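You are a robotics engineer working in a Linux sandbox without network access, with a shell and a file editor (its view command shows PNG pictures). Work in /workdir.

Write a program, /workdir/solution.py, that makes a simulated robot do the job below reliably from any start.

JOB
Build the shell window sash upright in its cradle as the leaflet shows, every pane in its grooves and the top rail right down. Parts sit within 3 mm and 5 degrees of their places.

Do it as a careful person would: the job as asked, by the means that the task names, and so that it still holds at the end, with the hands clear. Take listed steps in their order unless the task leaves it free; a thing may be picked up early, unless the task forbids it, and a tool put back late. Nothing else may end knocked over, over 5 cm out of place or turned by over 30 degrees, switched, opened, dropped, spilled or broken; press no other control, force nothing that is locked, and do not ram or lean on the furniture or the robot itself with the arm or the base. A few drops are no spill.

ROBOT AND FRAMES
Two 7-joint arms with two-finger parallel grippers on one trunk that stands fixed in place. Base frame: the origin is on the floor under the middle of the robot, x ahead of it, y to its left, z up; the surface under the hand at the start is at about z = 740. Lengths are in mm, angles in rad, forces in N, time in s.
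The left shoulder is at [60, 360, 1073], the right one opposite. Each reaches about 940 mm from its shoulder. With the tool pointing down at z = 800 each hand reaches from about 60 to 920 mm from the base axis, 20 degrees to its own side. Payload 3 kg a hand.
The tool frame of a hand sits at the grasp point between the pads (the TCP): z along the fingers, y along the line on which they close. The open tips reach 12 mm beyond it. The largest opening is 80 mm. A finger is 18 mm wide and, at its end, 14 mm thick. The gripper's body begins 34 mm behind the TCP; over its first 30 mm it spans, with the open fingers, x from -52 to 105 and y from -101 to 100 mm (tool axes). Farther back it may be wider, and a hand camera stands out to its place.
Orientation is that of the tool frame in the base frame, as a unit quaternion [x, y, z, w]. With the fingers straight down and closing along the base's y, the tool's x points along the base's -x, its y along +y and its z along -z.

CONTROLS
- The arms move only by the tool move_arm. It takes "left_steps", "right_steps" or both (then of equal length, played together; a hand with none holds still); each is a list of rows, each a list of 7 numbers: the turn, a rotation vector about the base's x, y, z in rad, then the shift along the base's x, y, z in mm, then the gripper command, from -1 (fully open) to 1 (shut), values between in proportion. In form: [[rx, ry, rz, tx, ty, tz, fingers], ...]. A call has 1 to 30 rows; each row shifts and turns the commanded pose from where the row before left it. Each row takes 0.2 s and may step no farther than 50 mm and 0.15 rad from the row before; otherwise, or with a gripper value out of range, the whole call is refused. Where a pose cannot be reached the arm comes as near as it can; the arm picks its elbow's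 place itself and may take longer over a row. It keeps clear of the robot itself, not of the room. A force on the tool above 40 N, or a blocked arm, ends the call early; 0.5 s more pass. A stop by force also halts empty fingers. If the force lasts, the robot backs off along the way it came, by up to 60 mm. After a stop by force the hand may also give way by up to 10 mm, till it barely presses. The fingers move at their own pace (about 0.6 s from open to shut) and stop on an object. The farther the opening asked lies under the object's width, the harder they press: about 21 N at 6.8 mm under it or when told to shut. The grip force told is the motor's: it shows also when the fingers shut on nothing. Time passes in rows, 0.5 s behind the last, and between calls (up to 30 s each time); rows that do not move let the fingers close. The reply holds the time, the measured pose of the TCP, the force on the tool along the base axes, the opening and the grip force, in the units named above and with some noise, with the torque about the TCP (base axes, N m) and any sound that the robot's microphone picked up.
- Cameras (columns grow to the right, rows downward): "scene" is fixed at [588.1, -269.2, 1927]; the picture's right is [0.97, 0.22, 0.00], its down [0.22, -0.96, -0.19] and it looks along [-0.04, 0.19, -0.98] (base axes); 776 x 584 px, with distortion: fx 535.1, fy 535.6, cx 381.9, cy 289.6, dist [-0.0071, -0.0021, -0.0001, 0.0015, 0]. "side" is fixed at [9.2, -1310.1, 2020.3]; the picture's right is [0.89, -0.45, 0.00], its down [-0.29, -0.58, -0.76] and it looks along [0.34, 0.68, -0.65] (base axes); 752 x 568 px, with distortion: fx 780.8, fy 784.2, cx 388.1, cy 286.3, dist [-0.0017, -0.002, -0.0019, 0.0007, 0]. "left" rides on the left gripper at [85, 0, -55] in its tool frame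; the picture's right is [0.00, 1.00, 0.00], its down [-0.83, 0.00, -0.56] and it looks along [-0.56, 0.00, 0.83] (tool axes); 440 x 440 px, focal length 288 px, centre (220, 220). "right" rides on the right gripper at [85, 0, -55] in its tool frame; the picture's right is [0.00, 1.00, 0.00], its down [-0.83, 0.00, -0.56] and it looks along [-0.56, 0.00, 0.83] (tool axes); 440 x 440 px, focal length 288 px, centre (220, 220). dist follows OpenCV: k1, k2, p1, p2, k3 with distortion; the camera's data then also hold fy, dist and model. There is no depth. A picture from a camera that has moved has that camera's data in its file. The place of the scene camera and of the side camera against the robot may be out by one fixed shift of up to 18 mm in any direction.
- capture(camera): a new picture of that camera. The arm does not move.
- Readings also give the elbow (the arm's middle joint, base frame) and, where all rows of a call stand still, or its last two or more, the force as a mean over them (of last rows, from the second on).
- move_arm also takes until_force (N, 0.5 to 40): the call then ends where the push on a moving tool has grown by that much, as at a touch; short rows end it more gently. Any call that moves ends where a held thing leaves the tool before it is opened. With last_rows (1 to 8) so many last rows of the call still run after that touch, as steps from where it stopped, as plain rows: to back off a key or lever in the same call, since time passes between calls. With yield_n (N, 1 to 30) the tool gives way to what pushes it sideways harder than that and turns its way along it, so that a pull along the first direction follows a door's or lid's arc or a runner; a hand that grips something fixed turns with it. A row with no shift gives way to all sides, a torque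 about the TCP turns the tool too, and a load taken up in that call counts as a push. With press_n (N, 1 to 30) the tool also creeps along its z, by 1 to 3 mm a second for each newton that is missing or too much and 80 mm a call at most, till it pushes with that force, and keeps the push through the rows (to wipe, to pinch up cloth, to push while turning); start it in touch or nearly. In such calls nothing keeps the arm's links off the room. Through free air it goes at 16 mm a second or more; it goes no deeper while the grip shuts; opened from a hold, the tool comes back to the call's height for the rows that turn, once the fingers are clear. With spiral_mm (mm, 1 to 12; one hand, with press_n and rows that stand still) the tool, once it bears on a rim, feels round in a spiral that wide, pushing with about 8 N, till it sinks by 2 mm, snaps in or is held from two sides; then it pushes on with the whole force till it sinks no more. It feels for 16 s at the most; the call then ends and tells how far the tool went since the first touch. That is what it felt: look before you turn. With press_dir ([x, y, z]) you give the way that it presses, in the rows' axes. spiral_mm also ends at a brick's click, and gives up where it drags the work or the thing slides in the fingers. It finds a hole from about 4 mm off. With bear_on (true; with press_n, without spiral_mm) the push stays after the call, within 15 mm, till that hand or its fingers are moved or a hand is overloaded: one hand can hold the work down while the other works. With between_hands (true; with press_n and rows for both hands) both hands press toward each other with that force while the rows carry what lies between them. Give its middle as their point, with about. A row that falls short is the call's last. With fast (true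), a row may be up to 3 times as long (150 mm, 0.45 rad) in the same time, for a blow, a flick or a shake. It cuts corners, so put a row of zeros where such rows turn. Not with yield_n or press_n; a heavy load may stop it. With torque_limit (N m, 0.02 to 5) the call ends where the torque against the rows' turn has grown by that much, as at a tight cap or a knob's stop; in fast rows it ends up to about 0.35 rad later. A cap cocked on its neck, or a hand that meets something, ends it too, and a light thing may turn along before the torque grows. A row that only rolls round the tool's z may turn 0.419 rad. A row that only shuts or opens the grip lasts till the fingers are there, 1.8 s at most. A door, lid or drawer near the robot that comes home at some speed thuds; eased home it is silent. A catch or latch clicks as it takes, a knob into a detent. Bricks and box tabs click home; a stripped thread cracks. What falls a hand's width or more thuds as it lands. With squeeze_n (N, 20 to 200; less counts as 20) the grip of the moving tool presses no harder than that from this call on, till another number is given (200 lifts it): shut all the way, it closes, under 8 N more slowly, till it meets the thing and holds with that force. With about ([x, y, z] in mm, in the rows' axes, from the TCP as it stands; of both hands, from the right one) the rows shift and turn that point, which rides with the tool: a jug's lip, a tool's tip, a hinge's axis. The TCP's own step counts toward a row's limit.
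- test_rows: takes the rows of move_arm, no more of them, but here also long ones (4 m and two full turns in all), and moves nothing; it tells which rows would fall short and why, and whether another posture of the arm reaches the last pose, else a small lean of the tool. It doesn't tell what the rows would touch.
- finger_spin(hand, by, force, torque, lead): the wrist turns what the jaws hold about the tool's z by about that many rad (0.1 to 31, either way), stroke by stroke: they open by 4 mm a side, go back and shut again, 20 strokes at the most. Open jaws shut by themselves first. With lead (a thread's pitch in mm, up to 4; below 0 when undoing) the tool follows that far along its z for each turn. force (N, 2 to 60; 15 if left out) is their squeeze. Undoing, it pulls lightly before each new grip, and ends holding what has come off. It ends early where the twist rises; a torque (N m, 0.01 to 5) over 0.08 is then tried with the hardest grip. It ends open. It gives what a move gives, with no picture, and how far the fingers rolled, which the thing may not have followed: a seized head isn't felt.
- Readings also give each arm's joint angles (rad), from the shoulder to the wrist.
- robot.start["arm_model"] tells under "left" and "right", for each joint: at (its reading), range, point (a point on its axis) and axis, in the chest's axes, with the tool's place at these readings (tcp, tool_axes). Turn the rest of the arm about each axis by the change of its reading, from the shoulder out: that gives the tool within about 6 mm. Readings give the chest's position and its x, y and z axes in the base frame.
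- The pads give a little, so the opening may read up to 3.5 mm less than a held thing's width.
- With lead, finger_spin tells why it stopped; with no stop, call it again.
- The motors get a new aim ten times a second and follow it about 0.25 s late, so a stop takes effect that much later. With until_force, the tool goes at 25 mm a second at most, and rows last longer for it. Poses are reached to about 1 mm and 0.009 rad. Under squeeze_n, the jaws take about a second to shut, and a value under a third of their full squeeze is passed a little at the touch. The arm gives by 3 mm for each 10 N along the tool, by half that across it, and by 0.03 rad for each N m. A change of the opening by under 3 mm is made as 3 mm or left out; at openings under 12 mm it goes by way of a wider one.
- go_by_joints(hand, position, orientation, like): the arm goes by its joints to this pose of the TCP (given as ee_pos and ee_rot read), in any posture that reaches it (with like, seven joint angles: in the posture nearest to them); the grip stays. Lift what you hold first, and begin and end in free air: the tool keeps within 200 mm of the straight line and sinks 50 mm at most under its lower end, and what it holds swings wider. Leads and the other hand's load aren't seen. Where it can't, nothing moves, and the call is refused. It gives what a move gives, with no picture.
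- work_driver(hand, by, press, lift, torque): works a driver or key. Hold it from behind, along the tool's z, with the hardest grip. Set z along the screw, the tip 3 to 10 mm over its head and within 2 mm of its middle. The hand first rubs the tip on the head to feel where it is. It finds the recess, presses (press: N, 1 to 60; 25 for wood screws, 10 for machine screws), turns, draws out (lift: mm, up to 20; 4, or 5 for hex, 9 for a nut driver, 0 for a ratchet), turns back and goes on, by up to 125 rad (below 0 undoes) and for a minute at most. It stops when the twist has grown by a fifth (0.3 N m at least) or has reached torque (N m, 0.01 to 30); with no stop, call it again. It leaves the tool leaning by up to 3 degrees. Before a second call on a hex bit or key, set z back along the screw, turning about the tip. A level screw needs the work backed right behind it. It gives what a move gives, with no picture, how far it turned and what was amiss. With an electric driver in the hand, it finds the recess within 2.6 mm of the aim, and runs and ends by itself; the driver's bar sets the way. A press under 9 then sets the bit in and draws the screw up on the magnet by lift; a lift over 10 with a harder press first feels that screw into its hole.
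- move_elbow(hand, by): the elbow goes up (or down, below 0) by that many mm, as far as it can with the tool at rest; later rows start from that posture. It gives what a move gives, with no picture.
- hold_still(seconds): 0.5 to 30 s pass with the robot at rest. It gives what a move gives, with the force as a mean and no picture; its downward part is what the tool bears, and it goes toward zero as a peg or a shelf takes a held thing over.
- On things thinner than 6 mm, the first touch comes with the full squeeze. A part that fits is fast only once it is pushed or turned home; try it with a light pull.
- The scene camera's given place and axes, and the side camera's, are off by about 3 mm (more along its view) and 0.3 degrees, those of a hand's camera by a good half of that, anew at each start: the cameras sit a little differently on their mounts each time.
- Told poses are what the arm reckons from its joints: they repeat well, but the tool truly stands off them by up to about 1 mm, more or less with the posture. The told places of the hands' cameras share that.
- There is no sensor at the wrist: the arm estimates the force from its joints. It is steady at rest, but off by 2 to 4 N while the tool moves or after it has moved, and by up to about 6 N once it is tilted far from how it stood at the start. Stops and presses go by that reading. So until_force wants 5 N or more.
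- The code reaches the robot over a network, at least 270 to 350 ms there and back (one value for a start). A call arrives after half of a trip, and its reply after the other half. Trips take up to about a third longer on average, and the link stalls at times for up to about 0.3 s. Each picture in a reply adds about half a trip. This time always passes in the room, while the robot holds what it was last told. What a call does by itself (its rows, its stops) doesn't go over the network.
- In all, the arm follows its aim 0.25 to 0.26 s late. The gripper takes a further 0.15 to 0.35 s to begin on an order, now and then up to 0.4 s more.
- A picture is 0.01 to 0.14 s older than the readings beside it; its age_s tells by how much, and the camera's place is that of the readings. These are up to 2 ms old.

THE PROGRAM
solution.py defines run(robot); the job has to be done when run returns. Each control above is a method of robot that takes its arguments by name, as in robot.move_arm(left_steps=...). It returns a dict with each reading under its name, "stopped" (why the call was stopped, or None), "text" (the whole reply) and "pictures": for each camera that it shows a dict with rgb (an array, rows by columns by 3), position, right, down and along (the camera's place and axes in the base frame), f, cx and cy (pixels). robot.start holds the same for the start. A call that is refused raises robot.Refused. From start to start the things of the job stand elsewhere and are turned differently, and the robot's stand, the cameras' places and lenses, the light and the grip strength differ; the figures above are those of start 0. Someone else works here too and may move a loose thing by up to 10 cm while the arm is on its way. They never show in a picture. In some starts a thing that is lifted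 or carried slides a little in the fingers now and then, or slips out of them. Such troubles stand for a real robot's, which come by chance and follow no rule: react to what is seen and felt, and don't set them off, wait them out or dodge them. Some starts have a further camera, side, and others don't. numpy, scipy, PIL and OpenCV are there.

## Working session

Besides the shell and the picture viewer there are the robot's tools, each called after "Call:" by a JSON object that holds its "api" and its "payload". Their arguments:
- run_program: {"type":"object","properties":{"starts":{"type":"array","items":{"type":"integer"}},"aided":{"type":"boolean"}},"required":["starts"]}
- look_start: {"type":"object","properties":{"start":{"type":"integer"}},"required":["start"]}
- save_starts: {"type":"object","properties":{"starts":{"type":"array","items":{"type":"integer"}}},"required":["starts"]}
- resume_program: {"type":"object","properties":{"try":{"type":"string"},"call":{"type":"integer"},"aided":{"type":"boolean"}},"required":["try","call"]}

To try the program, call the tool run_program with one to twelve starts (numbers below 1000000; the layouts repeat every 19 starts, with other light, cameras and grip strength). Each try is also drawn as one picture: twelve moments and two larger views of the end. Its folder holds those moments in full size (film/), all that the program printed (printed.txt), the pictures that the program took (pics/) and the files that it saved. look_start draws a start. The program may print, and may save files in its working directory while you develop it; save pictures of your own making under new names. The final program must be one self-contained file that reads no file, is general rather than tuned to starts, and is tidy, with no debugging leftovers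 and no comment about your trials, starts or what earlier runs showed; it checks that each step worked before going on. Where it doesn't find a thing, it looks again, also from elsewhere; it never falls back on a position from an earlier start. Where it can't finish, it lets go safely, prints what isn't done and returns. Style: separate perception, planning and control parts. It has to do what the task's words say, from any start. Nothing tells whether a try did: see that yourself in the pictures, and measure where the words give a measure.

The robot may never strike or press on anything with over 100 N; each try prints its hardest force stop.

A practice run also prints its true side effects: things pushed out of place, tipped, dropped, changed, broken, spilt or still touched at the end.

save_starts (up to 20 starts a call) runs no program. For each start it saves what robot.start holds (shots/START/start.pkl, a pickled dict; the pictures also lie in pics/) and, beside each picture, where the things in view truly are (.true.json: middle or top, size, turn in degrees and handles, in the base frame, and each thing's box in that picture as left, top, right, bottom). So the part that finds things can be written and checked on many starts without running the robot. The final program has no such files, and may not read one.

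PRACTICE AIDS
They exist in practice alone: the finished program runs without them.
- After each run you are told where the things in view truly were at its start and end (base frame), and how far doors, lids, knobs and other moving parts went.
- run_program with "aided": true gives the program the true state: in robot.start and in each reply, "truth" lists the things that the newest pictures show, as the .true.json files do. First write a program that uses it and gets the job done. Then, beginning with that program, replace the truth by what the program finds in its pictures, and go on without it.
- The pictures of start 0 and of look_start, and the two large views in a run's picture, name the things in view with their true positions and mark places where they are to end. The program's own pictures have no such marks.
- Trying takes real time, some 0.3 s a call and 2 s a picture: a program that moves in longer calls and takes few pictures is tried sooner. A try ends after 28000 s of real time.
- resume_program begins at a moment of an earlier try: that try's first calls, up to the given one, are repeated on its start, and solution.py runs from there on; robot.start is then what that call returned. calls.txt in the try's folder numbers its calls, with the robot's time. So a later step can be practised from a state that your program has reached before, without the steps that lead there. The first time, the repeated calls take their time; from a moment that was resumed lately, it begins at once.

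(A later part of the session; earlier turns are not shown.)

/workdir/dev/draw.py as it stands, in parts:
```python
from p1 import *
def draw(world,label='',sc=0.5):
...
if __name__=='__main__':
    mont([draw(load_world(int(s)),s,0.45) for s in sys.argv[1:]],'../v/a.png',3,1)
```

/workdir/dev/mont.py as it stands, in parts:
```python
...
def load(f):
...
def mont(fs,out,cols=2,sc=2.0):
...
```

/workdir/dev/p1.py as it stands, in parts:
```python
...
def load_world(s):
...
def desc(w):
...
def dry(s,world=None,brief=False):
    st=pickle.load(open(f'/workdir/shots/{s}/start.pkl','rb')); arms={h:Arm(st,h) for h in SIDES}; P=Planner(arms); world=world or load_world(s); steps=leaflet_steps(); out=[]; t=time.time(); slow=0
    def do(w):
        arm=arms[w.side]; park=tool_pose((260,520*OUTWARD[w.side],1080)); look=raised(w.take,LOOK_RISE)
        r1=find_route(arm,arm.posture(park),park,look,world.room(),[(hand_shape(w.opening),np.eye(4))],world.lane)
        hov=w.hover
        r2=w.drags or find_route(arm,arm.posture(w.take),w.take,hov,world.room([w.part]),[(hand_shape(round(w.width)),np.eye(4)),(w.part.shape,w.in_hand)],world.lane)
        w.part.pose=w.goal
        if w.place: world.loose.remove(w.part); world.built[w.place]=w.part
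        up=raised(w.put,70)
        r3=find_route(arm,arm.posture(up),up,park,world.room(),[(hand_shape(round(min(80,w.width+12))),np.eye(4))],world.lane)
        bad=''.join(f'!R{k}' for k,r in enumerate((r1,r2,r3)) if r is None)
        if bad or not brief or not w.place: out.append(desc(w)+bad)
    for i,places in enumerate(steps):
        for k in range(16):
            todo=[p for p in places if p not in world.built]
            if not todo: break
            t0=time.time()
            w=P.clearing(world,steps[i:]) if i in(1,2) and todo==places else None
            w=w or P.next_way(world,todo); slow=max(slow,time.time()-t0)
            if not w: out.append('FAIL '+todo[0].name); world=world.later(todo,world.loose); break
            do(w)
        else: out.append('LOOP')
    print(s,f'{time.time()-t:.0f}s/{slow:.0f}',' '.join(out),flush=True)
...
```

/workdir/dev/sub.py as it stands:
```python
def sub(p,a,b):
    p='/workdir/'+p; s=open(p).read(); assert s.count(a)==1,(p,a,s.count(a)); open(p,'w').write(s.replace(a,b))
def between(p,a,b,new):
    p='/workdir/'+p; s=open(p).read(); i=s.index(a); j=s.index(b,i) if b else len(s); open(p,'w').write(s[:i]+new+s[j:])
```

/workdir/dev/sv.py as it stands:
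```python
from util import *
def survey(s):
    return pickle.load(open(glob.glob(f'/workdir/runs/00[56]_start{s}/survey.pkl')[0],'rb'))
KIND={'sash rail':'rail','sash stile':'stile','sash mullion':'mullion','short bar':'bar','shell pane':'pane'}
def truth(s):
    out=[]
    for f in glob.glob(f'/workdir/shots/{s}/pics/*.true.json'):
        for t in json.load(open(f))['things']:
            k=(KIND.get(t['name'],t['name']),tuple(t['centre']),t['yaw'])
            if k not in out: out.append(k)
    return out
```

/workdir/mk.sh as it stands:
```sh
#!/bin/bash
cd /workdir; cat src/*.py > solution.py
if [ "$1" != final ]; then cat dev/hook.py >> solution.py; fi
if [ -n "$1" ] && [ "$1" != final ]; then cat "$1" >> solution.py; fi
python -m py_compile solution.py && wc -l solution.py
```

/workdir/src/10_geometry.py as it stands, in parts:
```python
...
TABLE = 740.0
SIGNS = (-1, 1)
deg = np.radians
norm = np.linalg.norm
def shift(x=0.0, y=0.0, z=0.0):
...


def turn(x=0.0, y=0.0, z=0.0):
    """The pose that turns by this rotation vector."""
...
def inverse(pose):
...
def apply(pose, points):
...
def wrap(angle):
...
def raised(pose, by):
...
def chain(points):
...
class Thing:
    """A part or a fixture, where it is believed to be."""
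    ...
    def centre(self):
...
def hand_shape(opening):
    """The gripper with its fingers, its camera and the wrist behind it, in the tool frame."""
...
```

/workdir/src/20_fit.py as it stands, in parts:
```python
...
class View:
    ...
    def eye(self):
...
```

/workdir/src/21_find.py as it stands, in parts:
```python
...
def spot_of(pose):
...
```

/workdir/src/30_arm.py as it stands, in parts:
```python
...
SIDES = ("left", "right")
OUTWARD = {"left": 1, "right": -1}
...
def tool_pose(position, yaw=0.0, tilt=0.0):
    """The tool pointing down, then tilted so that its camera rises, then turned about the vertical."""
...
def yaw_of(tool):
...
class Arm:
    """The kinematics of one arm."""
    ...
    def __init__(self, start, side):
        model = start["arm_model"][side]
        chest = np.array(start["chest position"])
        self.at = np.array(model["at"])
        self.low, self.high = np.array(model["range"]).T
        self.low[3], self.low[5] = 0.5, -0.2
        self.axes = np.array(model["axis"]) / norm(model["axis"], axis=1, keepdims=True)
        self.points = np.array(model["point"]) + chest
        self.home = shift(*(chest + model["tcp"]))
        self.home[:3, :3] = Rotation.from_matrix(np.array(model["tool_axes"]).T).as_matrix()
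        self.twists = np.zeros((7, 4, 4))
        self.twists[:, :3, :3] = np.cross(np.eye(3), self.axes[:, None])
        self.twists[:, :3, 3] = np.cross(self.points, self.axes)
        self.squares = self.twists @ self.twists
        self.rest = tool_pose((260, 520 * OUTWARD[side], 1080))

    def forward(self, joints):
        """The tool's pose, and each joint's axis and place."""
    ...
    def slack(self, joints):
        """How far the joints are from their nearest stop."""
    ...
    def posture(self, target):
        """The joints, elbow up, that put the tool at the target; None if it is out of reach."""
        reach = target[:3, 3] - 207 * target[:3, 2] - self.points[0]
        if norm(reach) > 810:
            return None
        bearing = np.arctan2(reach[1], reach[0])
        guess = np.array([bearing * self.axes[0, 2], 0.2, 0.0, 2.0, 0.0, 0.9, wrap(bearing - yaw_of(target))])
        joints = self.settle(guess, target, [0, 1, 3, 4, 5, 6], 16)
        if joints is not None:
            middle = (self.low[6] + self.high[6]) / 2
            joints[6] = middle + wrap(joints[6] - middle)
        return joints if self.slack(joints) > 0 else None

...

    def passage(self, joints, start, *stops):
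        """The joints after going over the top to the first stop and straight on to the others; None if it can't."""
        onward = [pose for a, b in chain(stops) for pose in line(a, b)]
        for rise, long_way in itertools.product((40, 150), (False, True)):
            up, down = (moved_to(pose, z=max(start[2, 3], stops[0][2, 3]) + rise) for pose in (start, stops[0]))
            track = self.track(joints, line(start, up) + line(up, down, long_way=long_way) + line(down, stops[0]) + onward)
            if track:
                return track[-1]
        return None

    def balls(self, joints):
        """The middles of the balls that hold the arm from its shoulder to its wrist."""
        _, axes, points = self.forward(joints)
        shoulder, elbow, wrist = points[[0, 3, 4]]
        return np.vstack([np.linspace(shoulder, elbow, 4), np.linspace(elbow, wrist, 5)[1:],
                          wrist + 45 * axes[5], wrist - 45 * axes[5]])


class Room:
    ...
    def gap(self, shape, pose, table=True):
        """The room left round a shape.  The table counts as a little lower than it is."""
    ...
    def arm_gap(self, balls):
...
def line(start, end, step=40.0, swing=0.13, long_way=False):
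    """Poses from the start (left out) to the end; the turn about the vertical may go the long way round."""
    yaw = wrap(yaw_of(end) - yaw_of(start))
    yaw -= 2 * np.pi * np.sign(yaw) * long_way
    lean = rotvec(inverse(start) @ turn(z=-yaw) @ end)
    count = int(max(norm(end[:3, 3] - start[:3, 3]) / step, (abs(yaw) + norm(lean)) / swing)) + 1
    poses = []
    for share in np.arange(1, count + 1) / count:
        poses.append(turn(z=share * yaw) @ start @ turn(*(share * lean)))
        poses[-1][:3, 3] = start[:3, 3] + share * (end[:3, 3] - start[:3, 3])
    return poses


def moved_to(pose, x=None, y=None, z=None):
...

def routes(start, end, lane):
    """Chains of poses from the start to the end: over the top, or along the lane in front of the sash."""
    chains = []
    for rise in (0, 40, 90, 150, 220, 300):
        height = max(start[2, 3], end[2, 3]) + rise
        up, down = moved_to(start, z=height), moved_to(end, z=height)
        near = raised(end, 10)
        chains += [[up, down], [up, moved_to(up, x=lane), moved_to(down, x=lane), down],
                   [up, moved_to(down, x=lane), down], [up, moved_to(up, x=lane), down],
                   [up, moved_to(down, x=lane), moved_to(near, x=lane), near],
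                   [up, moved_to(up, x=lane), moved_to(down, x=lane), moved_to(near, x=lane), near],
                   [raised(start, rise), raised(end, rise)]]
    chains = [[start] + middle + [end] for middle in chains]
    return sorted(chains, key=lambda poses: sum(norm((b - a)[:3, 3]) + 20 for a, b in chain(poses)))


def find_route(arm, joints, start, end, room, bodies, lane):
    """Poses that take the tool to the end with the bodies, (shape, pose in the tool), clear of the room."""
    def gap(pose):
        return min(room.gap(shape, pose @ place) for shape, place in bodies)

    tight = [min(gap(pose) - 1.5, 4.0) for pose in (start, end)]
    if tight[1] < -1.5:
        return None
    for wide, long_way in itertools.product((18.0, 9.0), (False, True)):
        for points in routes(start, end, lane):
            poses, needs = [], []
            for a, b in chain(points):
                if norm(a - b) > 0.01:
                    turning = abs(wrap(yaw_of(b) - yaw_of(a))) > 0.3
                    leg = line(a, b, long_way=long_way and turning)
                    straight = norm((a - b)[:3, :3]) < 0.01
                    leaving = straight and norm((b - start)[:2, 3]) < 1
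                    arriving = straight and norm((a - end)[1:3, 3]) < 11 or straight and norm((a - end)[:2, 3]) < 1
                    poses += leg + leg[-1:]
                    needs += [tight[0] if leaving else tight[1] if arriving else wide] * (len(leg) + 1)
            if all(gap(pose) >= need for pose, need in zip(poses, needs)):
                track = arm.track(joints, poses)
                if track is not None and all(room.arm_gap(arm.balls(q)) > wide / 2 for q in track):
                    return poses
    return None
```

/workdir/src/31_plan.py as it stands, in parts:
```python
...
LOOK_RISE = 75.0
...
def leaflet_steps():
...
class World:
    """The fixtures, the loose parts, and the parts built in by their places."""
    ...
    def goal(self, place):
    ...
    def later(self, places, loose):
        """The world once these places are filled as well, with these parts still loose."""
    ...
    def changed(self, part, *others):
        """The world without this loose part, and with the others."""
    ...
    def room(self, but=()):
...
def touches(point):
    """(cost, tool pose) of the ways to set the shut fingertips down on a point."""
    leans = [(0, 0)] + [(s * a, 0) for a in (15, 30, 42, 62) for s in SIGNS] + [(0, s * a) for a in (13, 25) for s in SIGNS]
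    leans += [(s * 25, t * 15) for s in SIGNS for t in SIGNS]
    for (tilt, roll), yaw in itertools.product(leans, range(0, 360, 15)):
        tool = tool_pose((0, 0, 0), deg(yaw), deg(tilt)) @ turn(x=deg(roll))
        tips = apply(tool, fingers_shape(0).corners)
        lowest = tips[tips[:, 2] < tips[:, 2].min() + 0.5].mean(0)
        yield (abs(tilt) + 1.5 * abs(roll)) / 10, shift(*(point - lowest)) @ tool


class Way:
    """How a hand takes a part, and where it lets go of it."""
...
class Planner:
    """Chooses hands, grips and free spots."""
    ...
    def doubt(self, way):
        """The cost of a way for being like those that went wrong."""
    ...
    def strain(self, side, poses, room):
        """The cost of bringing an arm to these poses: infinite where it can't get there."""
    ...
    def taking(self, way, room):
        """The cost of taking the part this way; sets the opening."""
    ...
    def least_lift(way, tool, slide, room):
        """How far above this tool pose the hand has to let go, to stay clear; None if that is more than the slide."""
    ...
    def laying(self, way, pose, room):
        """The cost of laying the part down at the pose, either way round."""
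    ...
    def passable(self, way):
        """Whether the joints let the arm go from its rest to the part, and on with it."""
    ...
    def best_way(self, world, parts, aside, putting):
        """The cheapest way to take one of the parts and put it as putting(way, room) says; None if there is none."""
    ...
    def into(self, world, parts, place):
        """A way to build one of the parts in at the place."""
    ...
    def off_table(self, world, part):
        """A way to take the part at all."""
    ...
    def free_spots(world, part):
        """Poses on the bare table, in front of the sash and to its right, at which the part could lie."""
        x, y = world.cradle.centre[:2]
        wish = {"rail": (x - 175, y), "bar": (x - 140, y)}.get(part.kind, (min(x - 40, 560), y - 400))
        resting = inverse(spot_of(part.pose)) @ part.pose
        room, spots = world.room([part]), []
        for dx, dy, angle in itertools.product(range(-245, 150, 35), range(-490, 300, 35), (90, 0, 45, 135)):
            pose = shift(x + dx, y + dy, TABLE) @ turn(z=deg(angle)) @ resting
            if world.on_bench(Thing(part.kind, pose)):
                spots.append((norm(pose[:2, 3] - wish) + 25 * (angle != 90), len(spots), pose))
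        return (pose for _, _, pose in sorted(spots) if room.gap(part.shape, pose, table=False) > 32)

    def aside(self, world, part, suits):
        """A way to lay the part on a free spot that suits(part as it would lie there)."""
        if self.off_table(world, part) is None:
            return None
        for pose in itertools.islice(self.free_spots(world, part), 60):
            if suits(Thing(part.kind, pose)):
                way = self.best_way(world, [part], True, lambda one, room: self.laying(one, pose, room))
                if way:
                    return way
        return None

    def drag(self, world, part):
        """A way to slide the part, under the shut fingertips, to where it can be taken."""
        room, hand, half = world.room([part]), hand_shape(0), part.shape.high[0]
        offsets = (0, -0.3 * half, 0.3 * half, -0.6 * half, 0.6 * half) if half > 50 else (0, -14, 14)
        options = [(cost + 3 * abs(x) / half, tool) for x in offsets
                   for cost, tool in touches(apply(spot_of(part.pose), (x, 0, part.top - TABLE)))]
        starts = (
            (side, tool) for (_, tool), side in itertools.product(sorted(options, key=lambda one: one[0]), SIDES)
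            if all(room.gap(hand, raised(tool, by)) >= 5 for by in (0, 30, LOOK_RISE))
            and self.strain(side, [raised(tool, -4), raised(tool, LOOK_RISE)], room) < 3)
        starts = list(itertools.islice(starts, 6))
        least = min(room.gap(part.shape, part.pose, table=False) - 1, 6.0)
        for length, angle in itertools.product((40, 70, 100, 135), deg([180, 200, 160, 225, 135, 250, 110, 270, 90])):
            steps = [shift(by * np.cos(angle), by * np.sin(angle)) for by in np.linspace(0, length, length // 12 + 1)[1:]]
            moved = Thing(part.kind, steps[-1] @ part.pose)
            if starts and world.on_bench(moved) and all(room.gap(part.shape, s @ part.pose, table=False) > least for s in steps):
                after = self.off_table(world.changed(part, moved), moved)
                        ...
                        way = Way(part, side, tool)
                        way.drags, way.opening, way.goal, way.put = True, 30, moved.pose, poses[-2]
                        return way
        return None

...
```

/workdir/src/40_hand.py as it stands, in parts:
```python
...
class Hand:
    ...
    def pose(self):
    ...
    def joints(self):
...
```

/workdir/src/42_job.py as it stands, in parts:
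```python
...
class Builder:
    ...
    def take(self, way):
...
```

```bash
cd /workdir/dev && python - <<'E'
from sub import *
p='src/30_arm.py'
between(p,'    def passage(','    def balls(','''    def passage(self, joints, start, *stops):
        """The joints after going over the top to the first stop and straight on to the others; None if it can't."""
        up, down = (moved_to(pose, z=max(start[2, 3], stops[0][2, 3]) + 40) for pose in (start, stops[0]))
        for middle, long_way in itertools.product(([], self.at_hub(up, down)), (False, True)):
            track = self.track(joints, [pose for a, b in chain([start, up, *middle, down, *stops]) for pose in line(a, b, long_way=long_way)])
            if track:
                return track[-1]
        return None

    def at_hub(self, *poses):
        """The poses moved to where the arm turns its tool most freely."""
        return [moved_to(pose, *self.hub) for pose in poses]

''')
sub(p,'''        self.rest = tool_pose((260, 520 * OUTWARD[side], 1080))
''','''        self.rest = tool_pose((260, 520 * OUTWARD[side], 1080))
        self.hub = 480.0, 100.0 * OUTWARD[side]
''')
sub(p,'''    yaw -= 2 * np.pi * np.sign(yaw) * long_way
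''','''    yaw -= 2 * np.pi * np.sign(yaw) * (long_way and abs(yaw) > 0.3)
''')
sub(p,'''def routes(start, end, lane):
    """Chains of poses from the start to the end: over the top, or along the lane in front of the sash."""''','''def routes(arm, start, end, lane):
    """Chains of poses from the start to the end: over the top, along the lane in front of the sash, or by the hub."""''')
sub(p,"                   [raised(start, rise), raised(end, rise)]]","                   [raised(start, rise), raised(end, rise)], [up, *arm.at_hub(up, down), down]]")
sub(p,"routes(start, end, lane):\n            poses","routes(arm, start, end, lane):\n            poses")
sub(p,'''                    turning = abs(wrap(yaw_of(b) - yaw_of(a))) > 0.3
                    leg = line(a, b, long_way=long_way and turning)
''','''                    leg = line(a, b, long_way=long_way)
''')
E
export OMP_NUM_THREADS=1 OPENBLAS_NUM_THREADS=1; (python p1.py b 0 1 2 3 4 5 6 7 8 9 > /tmp/a1 2>&1 &  python p1.py b 10 11 12 13 14 15 16 17 18 > /tmp/a2 2>&1; wait); cat /tmp/a1 /tmp/a2 | sed 's/\[[^]]*\]//g'
```

```text
0 18s/9 >rail:r0c6 >bar:l10c3 DRAGmullion:r15c0 >mullion:r20c4
1 11s/3 >rail:r0c5 DRAGmullion:r15c0 >bar:l10c6 >bar:l10c3 >bar:r10c6
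2 8s/2 >rail:l0c9 >bar:r0c0 >bar:l20c8 >bar:l0c0 >mullion:r0c0
3 8s/1 >rail:r0c9 >bar:r10c2 >stile:r0c2 >bar:l10c3
4 6s/1 >rail:l0c2 >bar:l10c2 >bar:r20c12
5 28s/9 >rail:r0c9 FAIL stile 2 >bar:r10c3 FAIL short bar 4
6 6s/0 >rail:r0c3 >bar:r0c2 >bar:l20c8 >bar:r0c3 >mullion:r0c2 >bar:r10c6
7 25s/9 >rail:r0c9 >bar:r20c9 >bar:l30c10 >bar:r0c0 FAIL stile 2 >mullion:r0c2 FAIL lower pane 4 >bar:l20c8
8 13s/3 >rail:r0c2 >bar:r10c4 >bar:l10c3 >bar:r0c1 >mullion:r30c17 >stile:r20c10
9 11s/2 >rail:l0c9 >bar:l10c4 >bar:l10c2 >stile:r0c3 >bar:l20c5
10 20s/6 >rail:l0c0 >bar:r20c9 >bar:r0c1 >stile:r0c3 s2:l39c6!R1 >mullion:r10c5 FAIL lower pane 4 >bar:r10c7 FAIL upper pane 4
11 14s/4 >rail:r0c3 >bar:l10c7 >bar:l40c12 >bar:l20c9 >stile:r0c5 >mullion:r20c7
12 8s/1 >rail:l0c9 >bar:r20c4 >bar:r20c5 >bar:l10c6
13 10s/5 >rail:r0c10 >bar:r0c4 >stile:r10c4
14 24s/9 >rail:l0c9 >bar:r20c6 >bar:l0c1 >mullion:r0c0 DRAGmullion:r15c0 >stile:r0c1 >bar:l20c9
15 10s/2 >bar:r10c6 >bar:r20c5 DRAGmullion:r15c0 >stile:r0c2 >mullion:r20c9 >bar:r10c5 >bar:l10c3
16 19s/5 >rail:r0c9 DRAGbar:r15c0 >bar:r10c3 >stile:r0c0 s2:l39c6!R1 >bar:l10c2 >bar:l10c6 >bar:r10c8
17 10s/5 >rail:r0c9 >bar:r10c7 >bar:l0c4
18 10s/2 >rail:l0c6 >bar:r0c4 >bar:l0c4 >stile:r0c3 >mullion:r0c0 >bar:l20c6
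```

```bash
cd /workdir/dev && cat > r2.py <<'E'
from p1 import *
s=int(sys.argv[1]); name=sys.argv[2]
st=pickle.load(open(f'/workdir/shots/{s}/start.pkl','rb')); arms={h:Arm(st,h) for h in SIDES}; P=Planner(arms); world=load_world(s)
allp=[p for stp in leaflet_steps() for p in stp]; k=[p.name for p in allp].index(name); place=allp[k]
world=world.later(allp[:k],[t for t in world.loose if t.kind==place.kind])
print(world.cradle.centre,world.fixtures['rack'].centre)
pas=P.passable; n=[0]
def f(way):
    r=pas(way); arm=arms[way.side]; n[0]+=1
    if n[0]<14: print(r,way.side,f'c{way.cost:.0f} lift {way.lift}',way.take[:3,3],way.take[:3,2]*100,'take',np.degrees(arm.posture(way.take)),'hover',np.degrees(arm.posture(way.hover)),way.hover[:3,3],arm.passage(arm.posture(arm.rest),arm.rest,raised(way.take,75),way.take) is not None)
    return r
P.passable=f
P.into(world,world.loose,place); print(n)
if place.kind=='stile':
  for side in SIDES:
    for tilt in(33,45):
      way=Way(world.loose[0],side,world.loose[0].pose@tool_pose((59,0,0),0,deg(tilt)))
      tool=world.goal(place)@inverse(way.in_hand); a=arms[side]; a.low[6]-=1; a.high[6]+=1
      print(side,tilt,*[None if q is None else np.degrees(q) for q in (a.posture(tool),a.posture(raised(tool,place.rise)))]); a.low[6]+=1; a.high[6]-=1
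E
python r2.py 7 "lower pane 4"; python r2.py 7 "stile 2"; python r2.py 5 "stile 2";  python r2.py 5 "short bar 4"
```

```text
[ 633. -102.  740.] [608. 272. 740.]
False right c21 lift 70.0 [610. 220. 806.] [   0.    0. -100.] take [ 46.  73.   0.  40.  -0.  67. -14.] hover [ 14.  10.   0. 113.  -0.  57. -76.] [ 633. -216. 1020.] False
False right c22 lift 70.0 [610. 220. 806.] [   0.    0. -100.] take [  47.   73.    0.   40.   -0.   67. -194.] hover [ 14.  10.   0. 113.  -0.  57. -76.] [ 633. -216. 1020.] False
False right c18 lift 70.0 [562. 248. 806.] [   0.    0. -100.] take [ 50.  67.   0.  51.  -0.  62. -10.] hover [ 14.  10.   0. 113.  -0.  57. -76.] [ 633. -216. 1020.] False
False right c20 lift 70.0 [562. 248. 806.] [   0.    0. -100.] take [  50.   67.    0.   51.   -0.   62. -190.] hover [ 14.  10.   0. 113.  -0.  57. -76.] [ 633. -216. 1020.] False
False right c18 lift 70.0 [513. 276. 806.] [   0.    0. -100.] take [55. 64.  0. 56. -0. 60. -6.] hover [ 14.  10.   0. 113.  -0.  57. -76.] [ 633. -216. 1020.] False
False right c19 lift 70.0 [513. 276. 806.] [   0.    0. -100.] take [  55.   64.    0.   56.   -0.   60. -186.] hover [ 14.  10.   0. 113.  -0.  57. -76.] [ 633. -216. 1020.] False
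False left c25 lift 74.0 [659. 192. 806.] [  9.  15. -98.] take [ 17.  35.   0. 112. -18.  32.  92.] hover [ 44.  56.   0.  41.   7.  76. -48.] [ 633. -216. 1020.] True
False left c24 lift 74.0 [659. 192. 806.] [ -9. -15. -98.] take [  14.   36.    0.  108.   15.   40. -118.] hover [ 44.  56.   0.  41.   7.  76. -48.] [ 633. -216. 1020.] True
False right c24 lift 78.0 [610. 220. 806.] [  9.  15. -98.] take [  46.   62.    0.   64.    3.   45. -196.] hover [ 12.   9.   0. 115.  12.  54.  95.] [ 633. -216. 1020.] False
False left c25 lift 74.0 [610. 220. 806.] [  9.  15. -98.] take [ 15.  28.   0. 124. -22.  27.  94.] hover [ 44.  56.   0.  41.   7.  76. -48.] [ 633. -216. 1020.] True
False right c18 lift 64.0 [610. 220. 806.] [  9.  15. -98.] take [ 46.  62.   0.  64.   3.  45. -16.] hover [ 12.   9.   0. 115.  12.  54. -85.] [ 633. -216. 1020.] False
False left c24 lift 74.0 [610. 220. 806.] [ -9. -15. -98.] take [  13.   30.    0.  120.   17.   35. -121.] hover [ 44.  56.   0.  41.   7.  76. -48.] [ 633. -216. 1020.] True
True right c23 lift 78.0 [562. 248. 806.] [  9.  15. -98.] take [  50.   59.    0.   69.    3.   42. -192.] hover [ 12.   9.   0. 115.  12.  54.  95.] [ 633. -216. 1020.] True
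[13]
[ 633. -102.  740.] [608. 272. 740.]
[0]
left 33 None None
left 45 None None
right 33 [ 31.  87.   0.  59. -85. 134. -41.] [ 31.  78.   0.  69. -85. 134. -40.]
right 45 None [ 30.  85.   0.  65. -95. 142. -45.]
[ 583. -150.  740.] [539. 210. 740.]
[0]
left 33 None None
left 45 None None
right 33 [ 29.  77.   0.  80. -77. 131. -27.] [ 29.  70.   0.  87. -78. 131. -27.]
right 45 [ 28.  84.   0.  75. -85. 141. -31.] [ 28.  76.   0.  83. -85. 141. -30.]
[ 583. -150.  740.] [539. 210. 740.]
False right c15 lift 54.0 [ 396. -153.  754.] [   0.    0. -100.] take [ 32.  21.   0. 154.   0.   5. -15.] hover [ 10.   4.   0. 129.   0.  47. -80.] [ 583. -264.  975.] False
False right c17 lift 54.0 [ 396. -153.  754.] [   0.    0. -100.] take [  32.   21.    0.  154.    0.    5. -195.] hover [ 10.   4.   0. 129.   0.  47. -80.] [ 583. -264.  975.] False
[2]
```

```bash
cd /workdir/dev && python - <<'E'
from sub import *
p='src/30_arm.py'
between(p,'    def passage(','    def at_hub(','''    def passage(self, joints, start, *stops):
        """The joints after going to the first stop, were little in the way, and straight on to the others; None if it can't."""
        up, near = moved_to(start, z=max(start[2, 3], stops[0][2, 3] + 40)), raised(stops[0], 15)
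        middles = [up, near], [up, *self.at_hub(up, raised(near, 25)), near]
        for middle, long_way in itertools.product(middles, (False, True)):
            legs = chain([start, *middle, *stops])
            track = self.track(joints, [pose for a, b in legs for pose in line(a, b, long_way=long_way)])
            if track:
                return track[-1]
        return None

''')
sub(p,"[up, *arm.at_hub(up, down), down]]","[up, *arm.at_hub(up, down), down],\n                   [up, *arm.at_hub(up, down), near], [up, *arm.at_hub(up, raised(end, rise)), near], [up, near]]")
sub(p,"        self.low[3], self.low[5] = 0.5, -0.2\n","        self.low[3] = 0.5\n")
sub(p,"        return joints if self.slack(joints) > 0 else None","        return joints if self.slack(joints) > 0 and joints[5] > -0.1 else None")
E
export OMP_NUM_THREADS=1 OPENBLAS_NUM_THREADS=1; (python p1.py b 5 7 6 > /tmp/a1 2>&1 &  python p1.py b 10 16 8 > /tmp/a2 2>&1; wait); cat /tmp/a1 /tmp/a2
```

```text
5 29s/10 >rail[338.  60.]:r0c9 FAIL stile 2 >bar[ 443. -150.]:r10c3 FAIL short bar 4
7 22s/9 >rail[ 458. -102.]:r0c9 >bar[ 388. -102.]:r20c8 >bar[388.   3.]:l20c10 >bar[388. 108.]:r0c0 FAIL stile 2 >mullion[ 528. -487.]:r0c0 >bar[388. -32.]:l10c9
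6 6s/1 >rail[ 373. -100.]:r0c3 >bar[ 443. -100.]:r0c2 >bar[ 443. -205.]:l10c6 >bar[ 443. -100.]:r10c6 >bar[ 443. -100.]:r10c3
10 13s/3 >rail[457. -65.]:l0c0 >bar[ 387. -100.]:r20c9 >bar[387.   5.]:r0c1 >mullion[ 562. -485.]:r0c4 >bar[387.   5.]:r10c6
16 13s/4 >rail[ 457. -100.]:r0c9 DRAGbar[ 847. -396.]:r15c0 >bar[ 387. -100.]:r0c1 >stile[ 492. -450.]:r0c0 >bar[387.   5.]:l0c2
8 8s/1 >rail[ 409. -100.]:l0c2 >bar[ 339. -100.]:r0c4 >mullion[ 549. -555.]:r30c17 >stile[ 409. -485.]:r20c10 >bar[ 339. -100.]:r10c3
```

```bash
cd /workdir/dev && cat > r3.py <<'E'
from p1 import *
s=int(sys.argv[1])
st=pickle.load(open(f'/workdir/shots/{s}/start.pkl','rb')); arms={h:Arm(st,h) for h in SIDES}; P=Planner(arms); world=load_world(s)
allp=[p for stp in leaflet_steps() for p in stp]; place=allp[2]
world=world.later(allp[:2],[]); print(world.cradle.centre)
for side in SIDES:
  for tilt in(33,39,45,48,55):
    part=Thing('stile',shift(450,-200,753)); way=Way(part,side,part.pose@tool_pose((59,0,0),0,deg(tilt)))
    for fl in place.flips:
      tool=world.goal(place)@fl@inverse(way.in_hand); a=arms[side]
      if tool[2,2]<0:
        qs=(a.posture(tool),a.posture(raised(tool,place.rise)),a.posture(raised(tool,70)))
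        print(side,tilt,tool[:3,2]*100,*[None if q is None else np.degrees(q) for q in qs],'armgap',[None if q is None else round(world.room().arm_gap(a.balls(q))) for q in qs],'lift',P.least_lift(way,tool,place.slide-2,world.room()))
for y in range(-450,150,70):
  row=[]
  for x in (340,410,480):
    for ang in (0,45,90,135):
      part=Thing('stile',shift(x,y,753)@turn(z=deg(ang))); w=World(world.fixtures,[part],world.built); way=P.into(w,[part],place)
      row.append(f'{way.side[0]}{way.cost:3.0f}' if way else '  - ')
    row.append('|')
  print(y,*row)
E
python r3.py 7; python r3.py 5
```

```text
[ 633. -102.  740.]
left 33 [  0. -84. -54.] [  43.   55.    0.   70.   78.   38. -105.] [  43.   51.    0.   71.   75.   39. -101.] [ 43.  48.   0.  72.  73.  40. -99.] armgap [169, 206, 218] lift 0.0
left 39 [  0. -78. -63.] [ 44.  55.   0.  69.  68.  37. -96.] [ 44.  51.   0.  70.  65.  38. -92.] [ 43.  48.   0.  71.  63.  39. -90.] armgap [176, 214, 218] lift 0.0
left 45 [  0. -71. -71.] [ 44.  55.   0.  67.  57.  37. -86.] [ 44.  51.   0.  68.  54.  39. -83.] [ 44.  49.   0.  69.  52.  40. -80.] armgap [184, 218, 218] lift 0.0
left 48 [  0. -67. -74.] [ 44.  55.   0.  66.  51.  38. -82.] [ 44.  52.   0.  67.  48.  40. -78.] [ 44.  49.   0.  67.  47.  42. -76.] armgap [189, 218, 218] lift 0.0
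left 55 [  0. -57. -82.] [ 44.  56.   0.  63.  39.  41. -71.] [ 44.  53.   0.  63.  36.  44. -68.] [ 44.  51.   0.  63.  35.  46. -66.] armgap [202, 218, 218] lift 0.0
right 33 [  0. -84. -54.] None None None armgap [None, None, None] lift 0.0
right 39 [  0. -78. -63.] None None None armgap [None, None, None] lift 0.0
right 45 [  0. -71. -71.] None None None armgap [None, None, None] lift 0.0
right 48 [  0. -67. -74.] None None None armgap [None, None, None] lift 0.0
right 55 [  0. -57. -82.] None None None armgap [None, None, None] lift 0.0
-450   -    -    -  l  3 |   -    -  l  4 l  3 |   -    -  l  4 l  3 |
-380 l  1 l  2   -  l  3 | l  1 l  3 l  2 l  3 | l  3   -  l  4 l  5 |
-310 l  1 l  2   -  l  5 | l  1 l  2 l  2   -  | l  1   -  l  2   -  |
-240 l  1 l  1 l  4   -  | l  1 l  2 l  2   -  | l  1 l  6 l  2   -  |
-170 l  1 l  1 l  3 l  4 | l  1 l  1 l  2   -  | l  1 l  1 l  2   -  |
-100 l  1 l  1 l  1 l  1 | l  1 l  1 l  1 l  3 | l  1 l  1 l  2   -  |
-30 l  1 l  1 l  1 l  1 | l  3 l  1 l  1 l  1 | l  1 l  1 l  1   -  |
40 l  3 l  1 l  1 l  1 | l  1 l  1 l  1 l  1 | l  1 l  1 l  1   -  |
110 l  3 l  2 l  1 l  1 | l  6 l  1 l  1 l  4 | l  3 l  1 l  1   -  |
[ 583. -150.  740.]
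left 33 [ -0. -84. -54.] [  49.   55.    0.   70.   81.   34. -104.] [  49.   50.    0.   72.   77.   34. -100.] [ 49.  48.   0.  73.  75.  35. -97.] armgap [168, 204, 218] lift 0.0
left 39 [ -0. -78. -63.] [ 50.  55.   0.  69.  69.  33. -94.] [ 49.  51.   0.  71.  66.  34. -90.] [ 49.  48.   0.  71.  63.  35. -87.] armgap [173, 211, 218] lift 0.0
left 45 [ -0. -71. -71.] [ 50.  55.   0.  68.  57.  33. -83.] [ 49.  51.   0.  69.  54.  35. -79.] [ 49.  49.   0.  70.  51.  36. -77.] armgap [181, 218, 218] lift 0.0
left 48 [ -0. -67. -74.] [ 50.  55.   0.  67.  51.  34. -78.] [ 49.  51.   0.  68.  48.  36. -74.] [ 49.  49.   0.  68.  46.  38. -72.] armgap [185, 218, 218] lift 0.0
left 55 [ -0. -57. -82.] [ 50.  56.   0.  64.  37.  38. -66.] [ 49.  53.   0.  64.  35.  41. -63.] [ 49.  51.   0.  64.  34.  43. -62.] armgap [199, 218, 218] lift 0.0
right 33 [ -0. -84. -54.] None None None armgap [None, None, None] lift 0.0
right 39 [ -0. -78. -63.] None None None armgap [None, None, None] lift 0.0
right 45 [ -0. -71. -71.] None None None armgap [None, None, None] lift 0.0
right 48 [ -0. -67. -74.] None None None armgap [None, None, None] lift 0.0
right 55 [ -0. -57. -82.] None None None armgap [None, None, None] lift 0.0
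-450   -    -    -  l  3 |   -    -  l  4 l  3 |   -    -    -  l  3 |
-380 l  1 l  2   -  l  3 | l  1 l  5 l  2 l  3 | l  3   -    -  l  5 |
-310 l  1 l  2   -  l  5 | l  1 l 12 l  2   -  | l  1   -    -    -  |
-240 l  1 l  1 l  4   -  | l  1 l  2 l  2   -  | l  1 l  6   -    -  |
-170 l  1 l  1 l  3 l  4 | l  1 l  1 l  2   -  | l  1 l  1   -    -  |
-100 l  1 l  1 l  1 l  1 | l  1 l  1 l  1 l  5 | l  1 l  1   -    -  |
-30 l  3 l  1 l  1 l  1 | l  2 l  1 l  1 l 10 | l  1 l  1 l  2   -  |
40 l  8 l  1 l  1 l  1 | l  1 l  1 l  1   -  | l  1 l  1   -    -  |
110 l  3 l  2 l  1 l  1 |   -  l  1 l  1   -  | l  3 l  1   -    -  |
```

```bash
cd /workdir/dev && cat > r4.py <<'E'
import p1
from p1 import *
from draw import draw
ims=[]
nw=Planner.next_way
def f(self,world,places):
    w=nw(self,world,places)
    if w is None:
        ims.append(draw(world,places[0].name,0.6)); part=[p for p in world.loose if p.kind==places[0].kind][0]
        o=self.off_table(world,part); print('off',o and desc(o) if o and o.goal is not None else o and (o.side,o.cost))
        spots=list(self.free_spots(world,part)); t=time.time(); out=[]
        for k,pose in enumerate(spots[:250]):
            m=Thing(part.kind,pose); ww=world.changed(part,m); way=self.into(ww,[m],places[0])
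            if way:
                lay=self.best_way(world,[part],True,lambda one,room:self.laying(one,pose,room))
                out.append(f'{k}{pose[:2,3]}t{self.taking(way,ww.room()):.0f}{"L" if lay else ""}')
        print(len(spots),time.time()-t,out[:20])
    return w
Planner.next_way=f
for s in map(int,sys.argv[1:]): dry(s,brief=True)
mont(ims,'../v/a.png',2,1)
E
python r4.py 5 7
```

```text
off ('right', np.float64(2.8730924026909657))
224 42.959837675094604 ['45[ 478. -465.]t8L', '71[ 443. -465.]t2L', '74[ 478. -465.]t1L', '88[ 408. -500.]t2L', '92[ 513. -430.]t0L', '93[ 443. -430.]t1L', '96[ 443. -465.]t0L', '97[ 408. -465.]t1L', '108[ 478. -430.]t0L', '112[ 408. -500.]t3L', '118[ 373. -500.]t3L', '121[ 408. -430.]t1L', '124[ 443. -430.]t0L', '126[ 513. -395.]t0L', '127[ 443. -395.]t1L', '130[ 408. -465.]t0L', '134[ 373. -465.]t1L', '136[ 478. -395.]t0L', '143[ 373. -500.]t1L', '147[ 408. -395.]t1L']
off None
491 11.253371477127075 ['20[443. -80.]t0', '32[443. -80.]t0', '33[443. -80.]t0', '34[443. -80.]t0', '43[443. -45.]t0', '57[443. -45.]t0', '58[443. -45.]t0', '59[443. -45.]t0', '66[443. -10.]t0', '68[408. -10.]t0', '80[443. -10.]t0', '81[443. -10.]t0', '82[443. -10.]t0', '90[443.  25.]t0', '91[408.  25.]t0', '100[443.  25.]t0', '101[443.  25.]t0', '102[443.  25.]t0', '105[443.  60.]t0', '106[408.  60.]t0']
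5 83s/52 >rail[338.  60.]:r0c9 FAIL stile 2 >bar[ 443. -150.]:r10c3 FAIL short bar 4
off ('right', 0.0)
165 31.27354669570923 ['36[ 493. -452.]t3L', '39[ 528. -452.]t3L', '57[ 493. -417.]t3L', '62[ 563. -417.]t1L', '66[ 458. -452.]t1L', '72[ 528. -417.]t0L', '88[ 458. -417.]t5L', '101[ 563. -382.]t0L', '118[ 563. -347.]t7L', '120[ 528. -347.]t0L', '149[773. -32.]t1L', '151[528.  38.]t0L', '152[773.   3.]t1L', '155[773.  38.]t0L', '163[423. 178.]t5L']
7 56s/42 >rail[ 458. -102.]:r0c9 >bar[ 388. -102.]:r20c8 >bar[388.   3.]:l20c10 >bar[388. 108.]:r0c0 FAIL stile 2 >mullion[ 528. -487.]:r0c0 >bar[388. -32.]:l10c9
```

View /workdir/v/a.png

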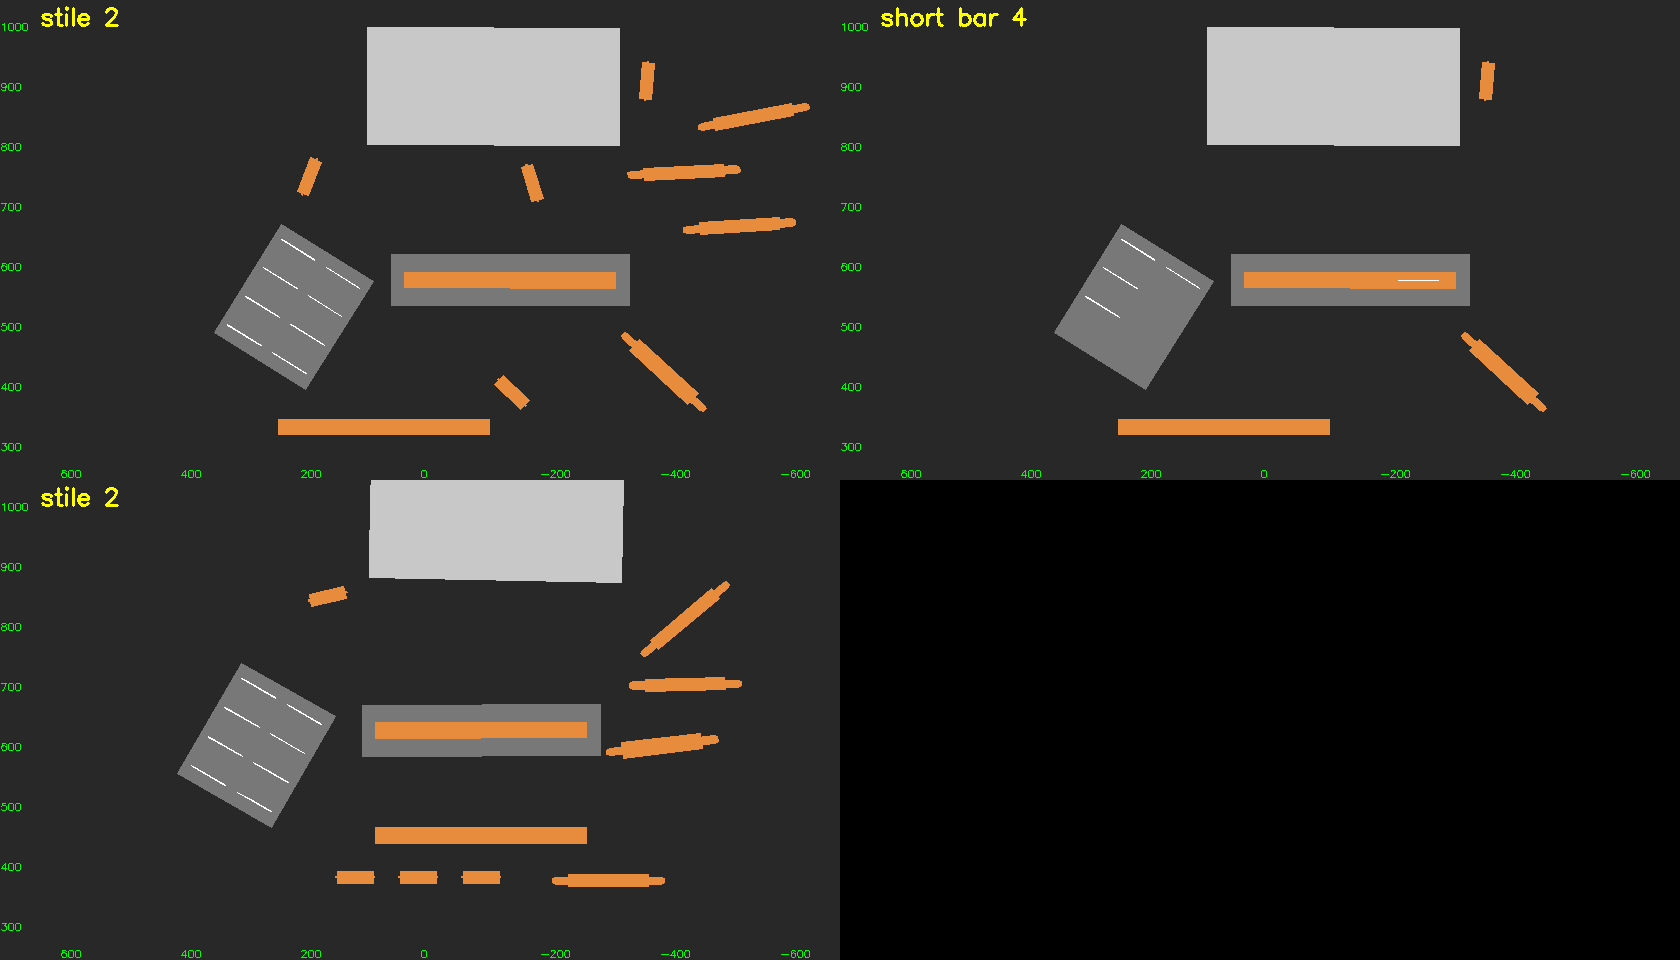

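```bash
cd /workdir/dev && python - <<'E'
from sub import *
p='src/31_plan.py'
sub(p,"(min(x - 40, 560), y - 400))","(min(x - 70, 530), y - 350))")
sub(p,"for pose in itertools.islice(self.free_spots(world, part), 60):","for pose in itertools.islice(self.free_spots(world, part), 240):")
sub(p,"spots.append((norm(pose[:2, 3] - wish) + 25 * (angle != 90), len(spots), pose))","spots.append((norm(pose[:2, 3] - wish) + 25 * (angle != 90) + 60 * ((dx + dy) % 2), len(spots), pose))")
E
cat > r5.py <<'E'
from p1 import *
s=5
st=pickle.load(open(f'/workdir/shots/{s}/start.pkl','rb')); arms={h:Arm(st,h) for h in SIDES}; P=Planner(arms); world=load_world(s)
allp=[p for stp in leaflet_steps() for p in stp]
part=max((t for t in world.loose if t.kind=='bar'),key=lambda t:t.centre[0]); world=world.later(allp[:12],[part]); print(part.centre,world.fixtures['leaflet'].centre,world.wall)
room=world.room([part]); hand=hand_shape(0); n=0
for x in (0,-14,14):
  for cost,tool in touches(apply(spot_of(part.pose),(x,0,part.top-TABLE))):
    g=min(room.gap(hand,raised(tool,by)) for by in(0,30,75)); q=arms['right'].posture(tool)
    if g>2 and q is not None:
        n+=1
        if n<25: print(x,cost,round(g),tool[:3,2]*100,np.degrees(q),P.strain('right',[raised(tool,-4),raised(tool,75)],room))
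print(n,P.drag(world,part))
for dx in (40,70,100,135,170):
    m=Thing('bar',shift(-dx)@part.pose); o=P.off_table(world.changed(part,m),m); print(dx,o and o.cost)
E
python r5.py
```

```text
[ 915. -378.  747.] [ 809. -122.  740.] 1013.6924358591369
0 6.2 3 [ 62.  62. -47.] [-7. 77.  0. 49. 86. 44. 65.] 0.997840185587659
14 4.2 4 [ 33.  58. -74.] [-7. 83.  0. 35. 49. 55. 86.] inf
14 6.2 3 [ 62.  62. -47.] [-7. 73.  0. 57. 89. 44. 60.] 0.0
14 6.2 3 [ 44.  76. -47.] [-10.  86.   0.  35.  73.  60.  69.] inf
14 4.75 8 [ 36.  33. -88.] [ -4.  79.   0.  40.  30.  44. -95.] 3.1896160359381316
5 None
40 None
70 9.063219570294782
100 6.0
135 0.0
170 0.0
```

```bash
cd /workdir/dev && python - <<'E'
from sub import *
p='src/31_plan.py'
between(p,"    leans = [(0, 0)]","        tool = tool_pose((0, 0, 0), deg(yaw)",'''    tilts = [0] + [sign * tilt for tilt in (15, 25, 35, 45, 62) for sign in SIGNS]
    for tilt, roll, yaw in itertools.product(tilts, (0, 12, -12, 22, -22), range(0, 360, 15)):
''')
sub(p,"raised(tool, LOOK_RISE)], room) < 3)","raised(tool, LOOK_RISE)], room) < 3.5)")
sub(p,"if all(room.gap(hand, raised(tool, by)) >= 5 for by in (0, 30, LOOK_RISE))","if all(room.gap(hand, raised(tool, by)) >= 6 for by in (0, 30, LOOK_RISE))")
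sub(p,"starts = list(itertools.islice(starts, 6))","starts = list(itertools.islice(starts, 12))")
sub(p,'''                        way.drags, way.opening, way.goal, way.put = True, 30, moved.pose, poses[-2]
                        return way
''','''                        way.drags, way.opening, way.goal, way.hover, way.put = True, 30, moved.pose, poses[-1], poses[-2]
                        if self.passable(way) and not self.doubt(way):
                            return way
''')
E
python r5.py | tail -12; export OMP_NUM_THREADS=1 OPENBLAS_NUM_THREADS=1; (python p1.py b 0 1 2 3 4 5 6 7 8 9 > /tmp/a1 2>&1 &  python p1.py b 10 11 12 13 14 15 16 17 18 > /tmp/a2 2>&1; wait); cat /tmp/a1 /tmp/a2 | sed 's/\[[^]]*\]//g'
```

```text
14 6.3 9 [ 34.  64. -69.] [-8. 78.  0. 44. 56. 54. 89.] 2.1188032769130114
14 6.3 6 [ 53.  50. -69.] [-5. 75.  0. 51. 63. 37. 73.] 0.5665314673112185
14 7.8 12 [ 38.  65. -66.] [-8. 77.  0. 46. 61. 53. 96.] 1.670509930245081
14 7.8 3 [ 53.  54. -66.] [-6. 75.  0. 51. 67. 40. 60.] 0.5947964363321124
14 6.2 3 [ 62.  62. -47.] [-7. 73.  0. 57. 89. 44. 60.] 0.0
14 6.2 3 [ 44.  76. -47.] [-10.  86.   0.  35.  73.  60.  69.] inf
17 <Way object at 0x7fcf12a22150>
40 None
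70 9.063219570294782
100 6.0
135 0.0
170 0.0
0 15s/9 >rail:r0c6 >bar:l0c1 >mullion:r20c11
1 9s/1 >rail:l0c0 DRAGmullion:r15c0 >mullion:r10c8 >bar:l10c6 >bar:r0c4
2 8s/2 >rail:l0c9 >bar:r0c0 >bar:l10c6 >bar:l0c0 >mullion:r0c0
3 8s/2 >rail:r0c9 >bar:l0c1 >stile:r0c2 >bar:l10c3
4 7s/1 >rail:l0c2 >bar:l0c0 >bar:r20c12
5 26s/10 >rail:r0c9 >mullion:r0c0 DRAGbar:r33c0 >stile:r0c2 >bar:r10c3 >bar:r0c6
6 7s/1 >rail:r0c3 >bar:r0c2 >bar:l10c6 >bar:r10c6 >bar:r10c3
7 21s/3 >rail:r0c9 >bar:r20c8 >bar:l20c10 >bar:r0c0 >stile:r0c0 s2:l39c3!R1 >mullion:r0c0 >bar:l10c9
8 10s/1 >rail:l0c2 >bar:r0c5 >mullion:r30c16 >stile:r20c11 >bar:r10c4
9 10s/2 >rail:l0c9 >bar:l0c3 >bar:l0c1 >stile:r0c4 >bar:l20c5
10 13s/3 >rail:l0c0 >bar:r20c9 >bar:r0c3 >mullion:r0c4 >bar:r10c6
11 14s/4 >rail:r0c3 >bar:r0c4 >bar:l20c9 >stile:r0c5 >bar:l10c9
12 10s/2 >rail:l0c9 >bar:r10c3 >bar:l10c8 >bar:r0c5
13 10s/6 >rail:r0c10 >stile:r0c2 >bar:r10c6
14 13s/6 >rail:l0c9 >bar:r0c4 DRAGmullion:r15c0 >stile:r0c0 >mullion:r0c0 >mullion:r0c3 >bar:l20c5 >bar:l10c8
15 10s/2 >bar:r0c4 >bar:r10c3 DRAGmullion:r15c0 >stile:r0c2 >mullion:r10c6 >bar:r10c5
16 9s/1 >rail:r0c9 DRAGbar:r15c0 >bar:r0c0 >stile:r0c0 >bar:l0c2
17 13s/6 >rail:r0c9 >bar:r10c6 >bar:l10c6
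18 12s/2 >rail:l0c6 >bar:r0c4 >bar:l20c6 >stile:r0c4 >mullion:r0c0 >bar:l20c5
```

```bash
cd /workdir/dev && python - <<'E'
from sub import *
sub('dev/p1.py',"        w.part.pose=w.goal\n","""        if r2 is None:
            B=[(hand_shape(round(w.width)),np.eye(4)),(w.part.shape,w.in_hand)]; R=world.room([w.part])
            out.append(f"(park {find_route(arm,arm.posture(w.take),w.take,park,R,B,world.lane) is not None} {find_route(arm,arm.posture(park),park,hov,R,B,world.lane) is not None})")
        w.part.pose=w.goal
""")
E
python p1.py b 7; cd ..; ./mk.sh
```

```text
7 20s/3 >rail[458. -67.]:r0c9 >bar[388. -67.]:r20c8 >bar[388.  73.]:l20c10 >bar[423. 178.]:r0c0 >stile[ 528. -417.]:r0c0 (park True True) s2:l39c3!R1 >mullion[ 563. -452.]:r0c0 >bar[388.   3.]:l10c9
1909 solution.py
```

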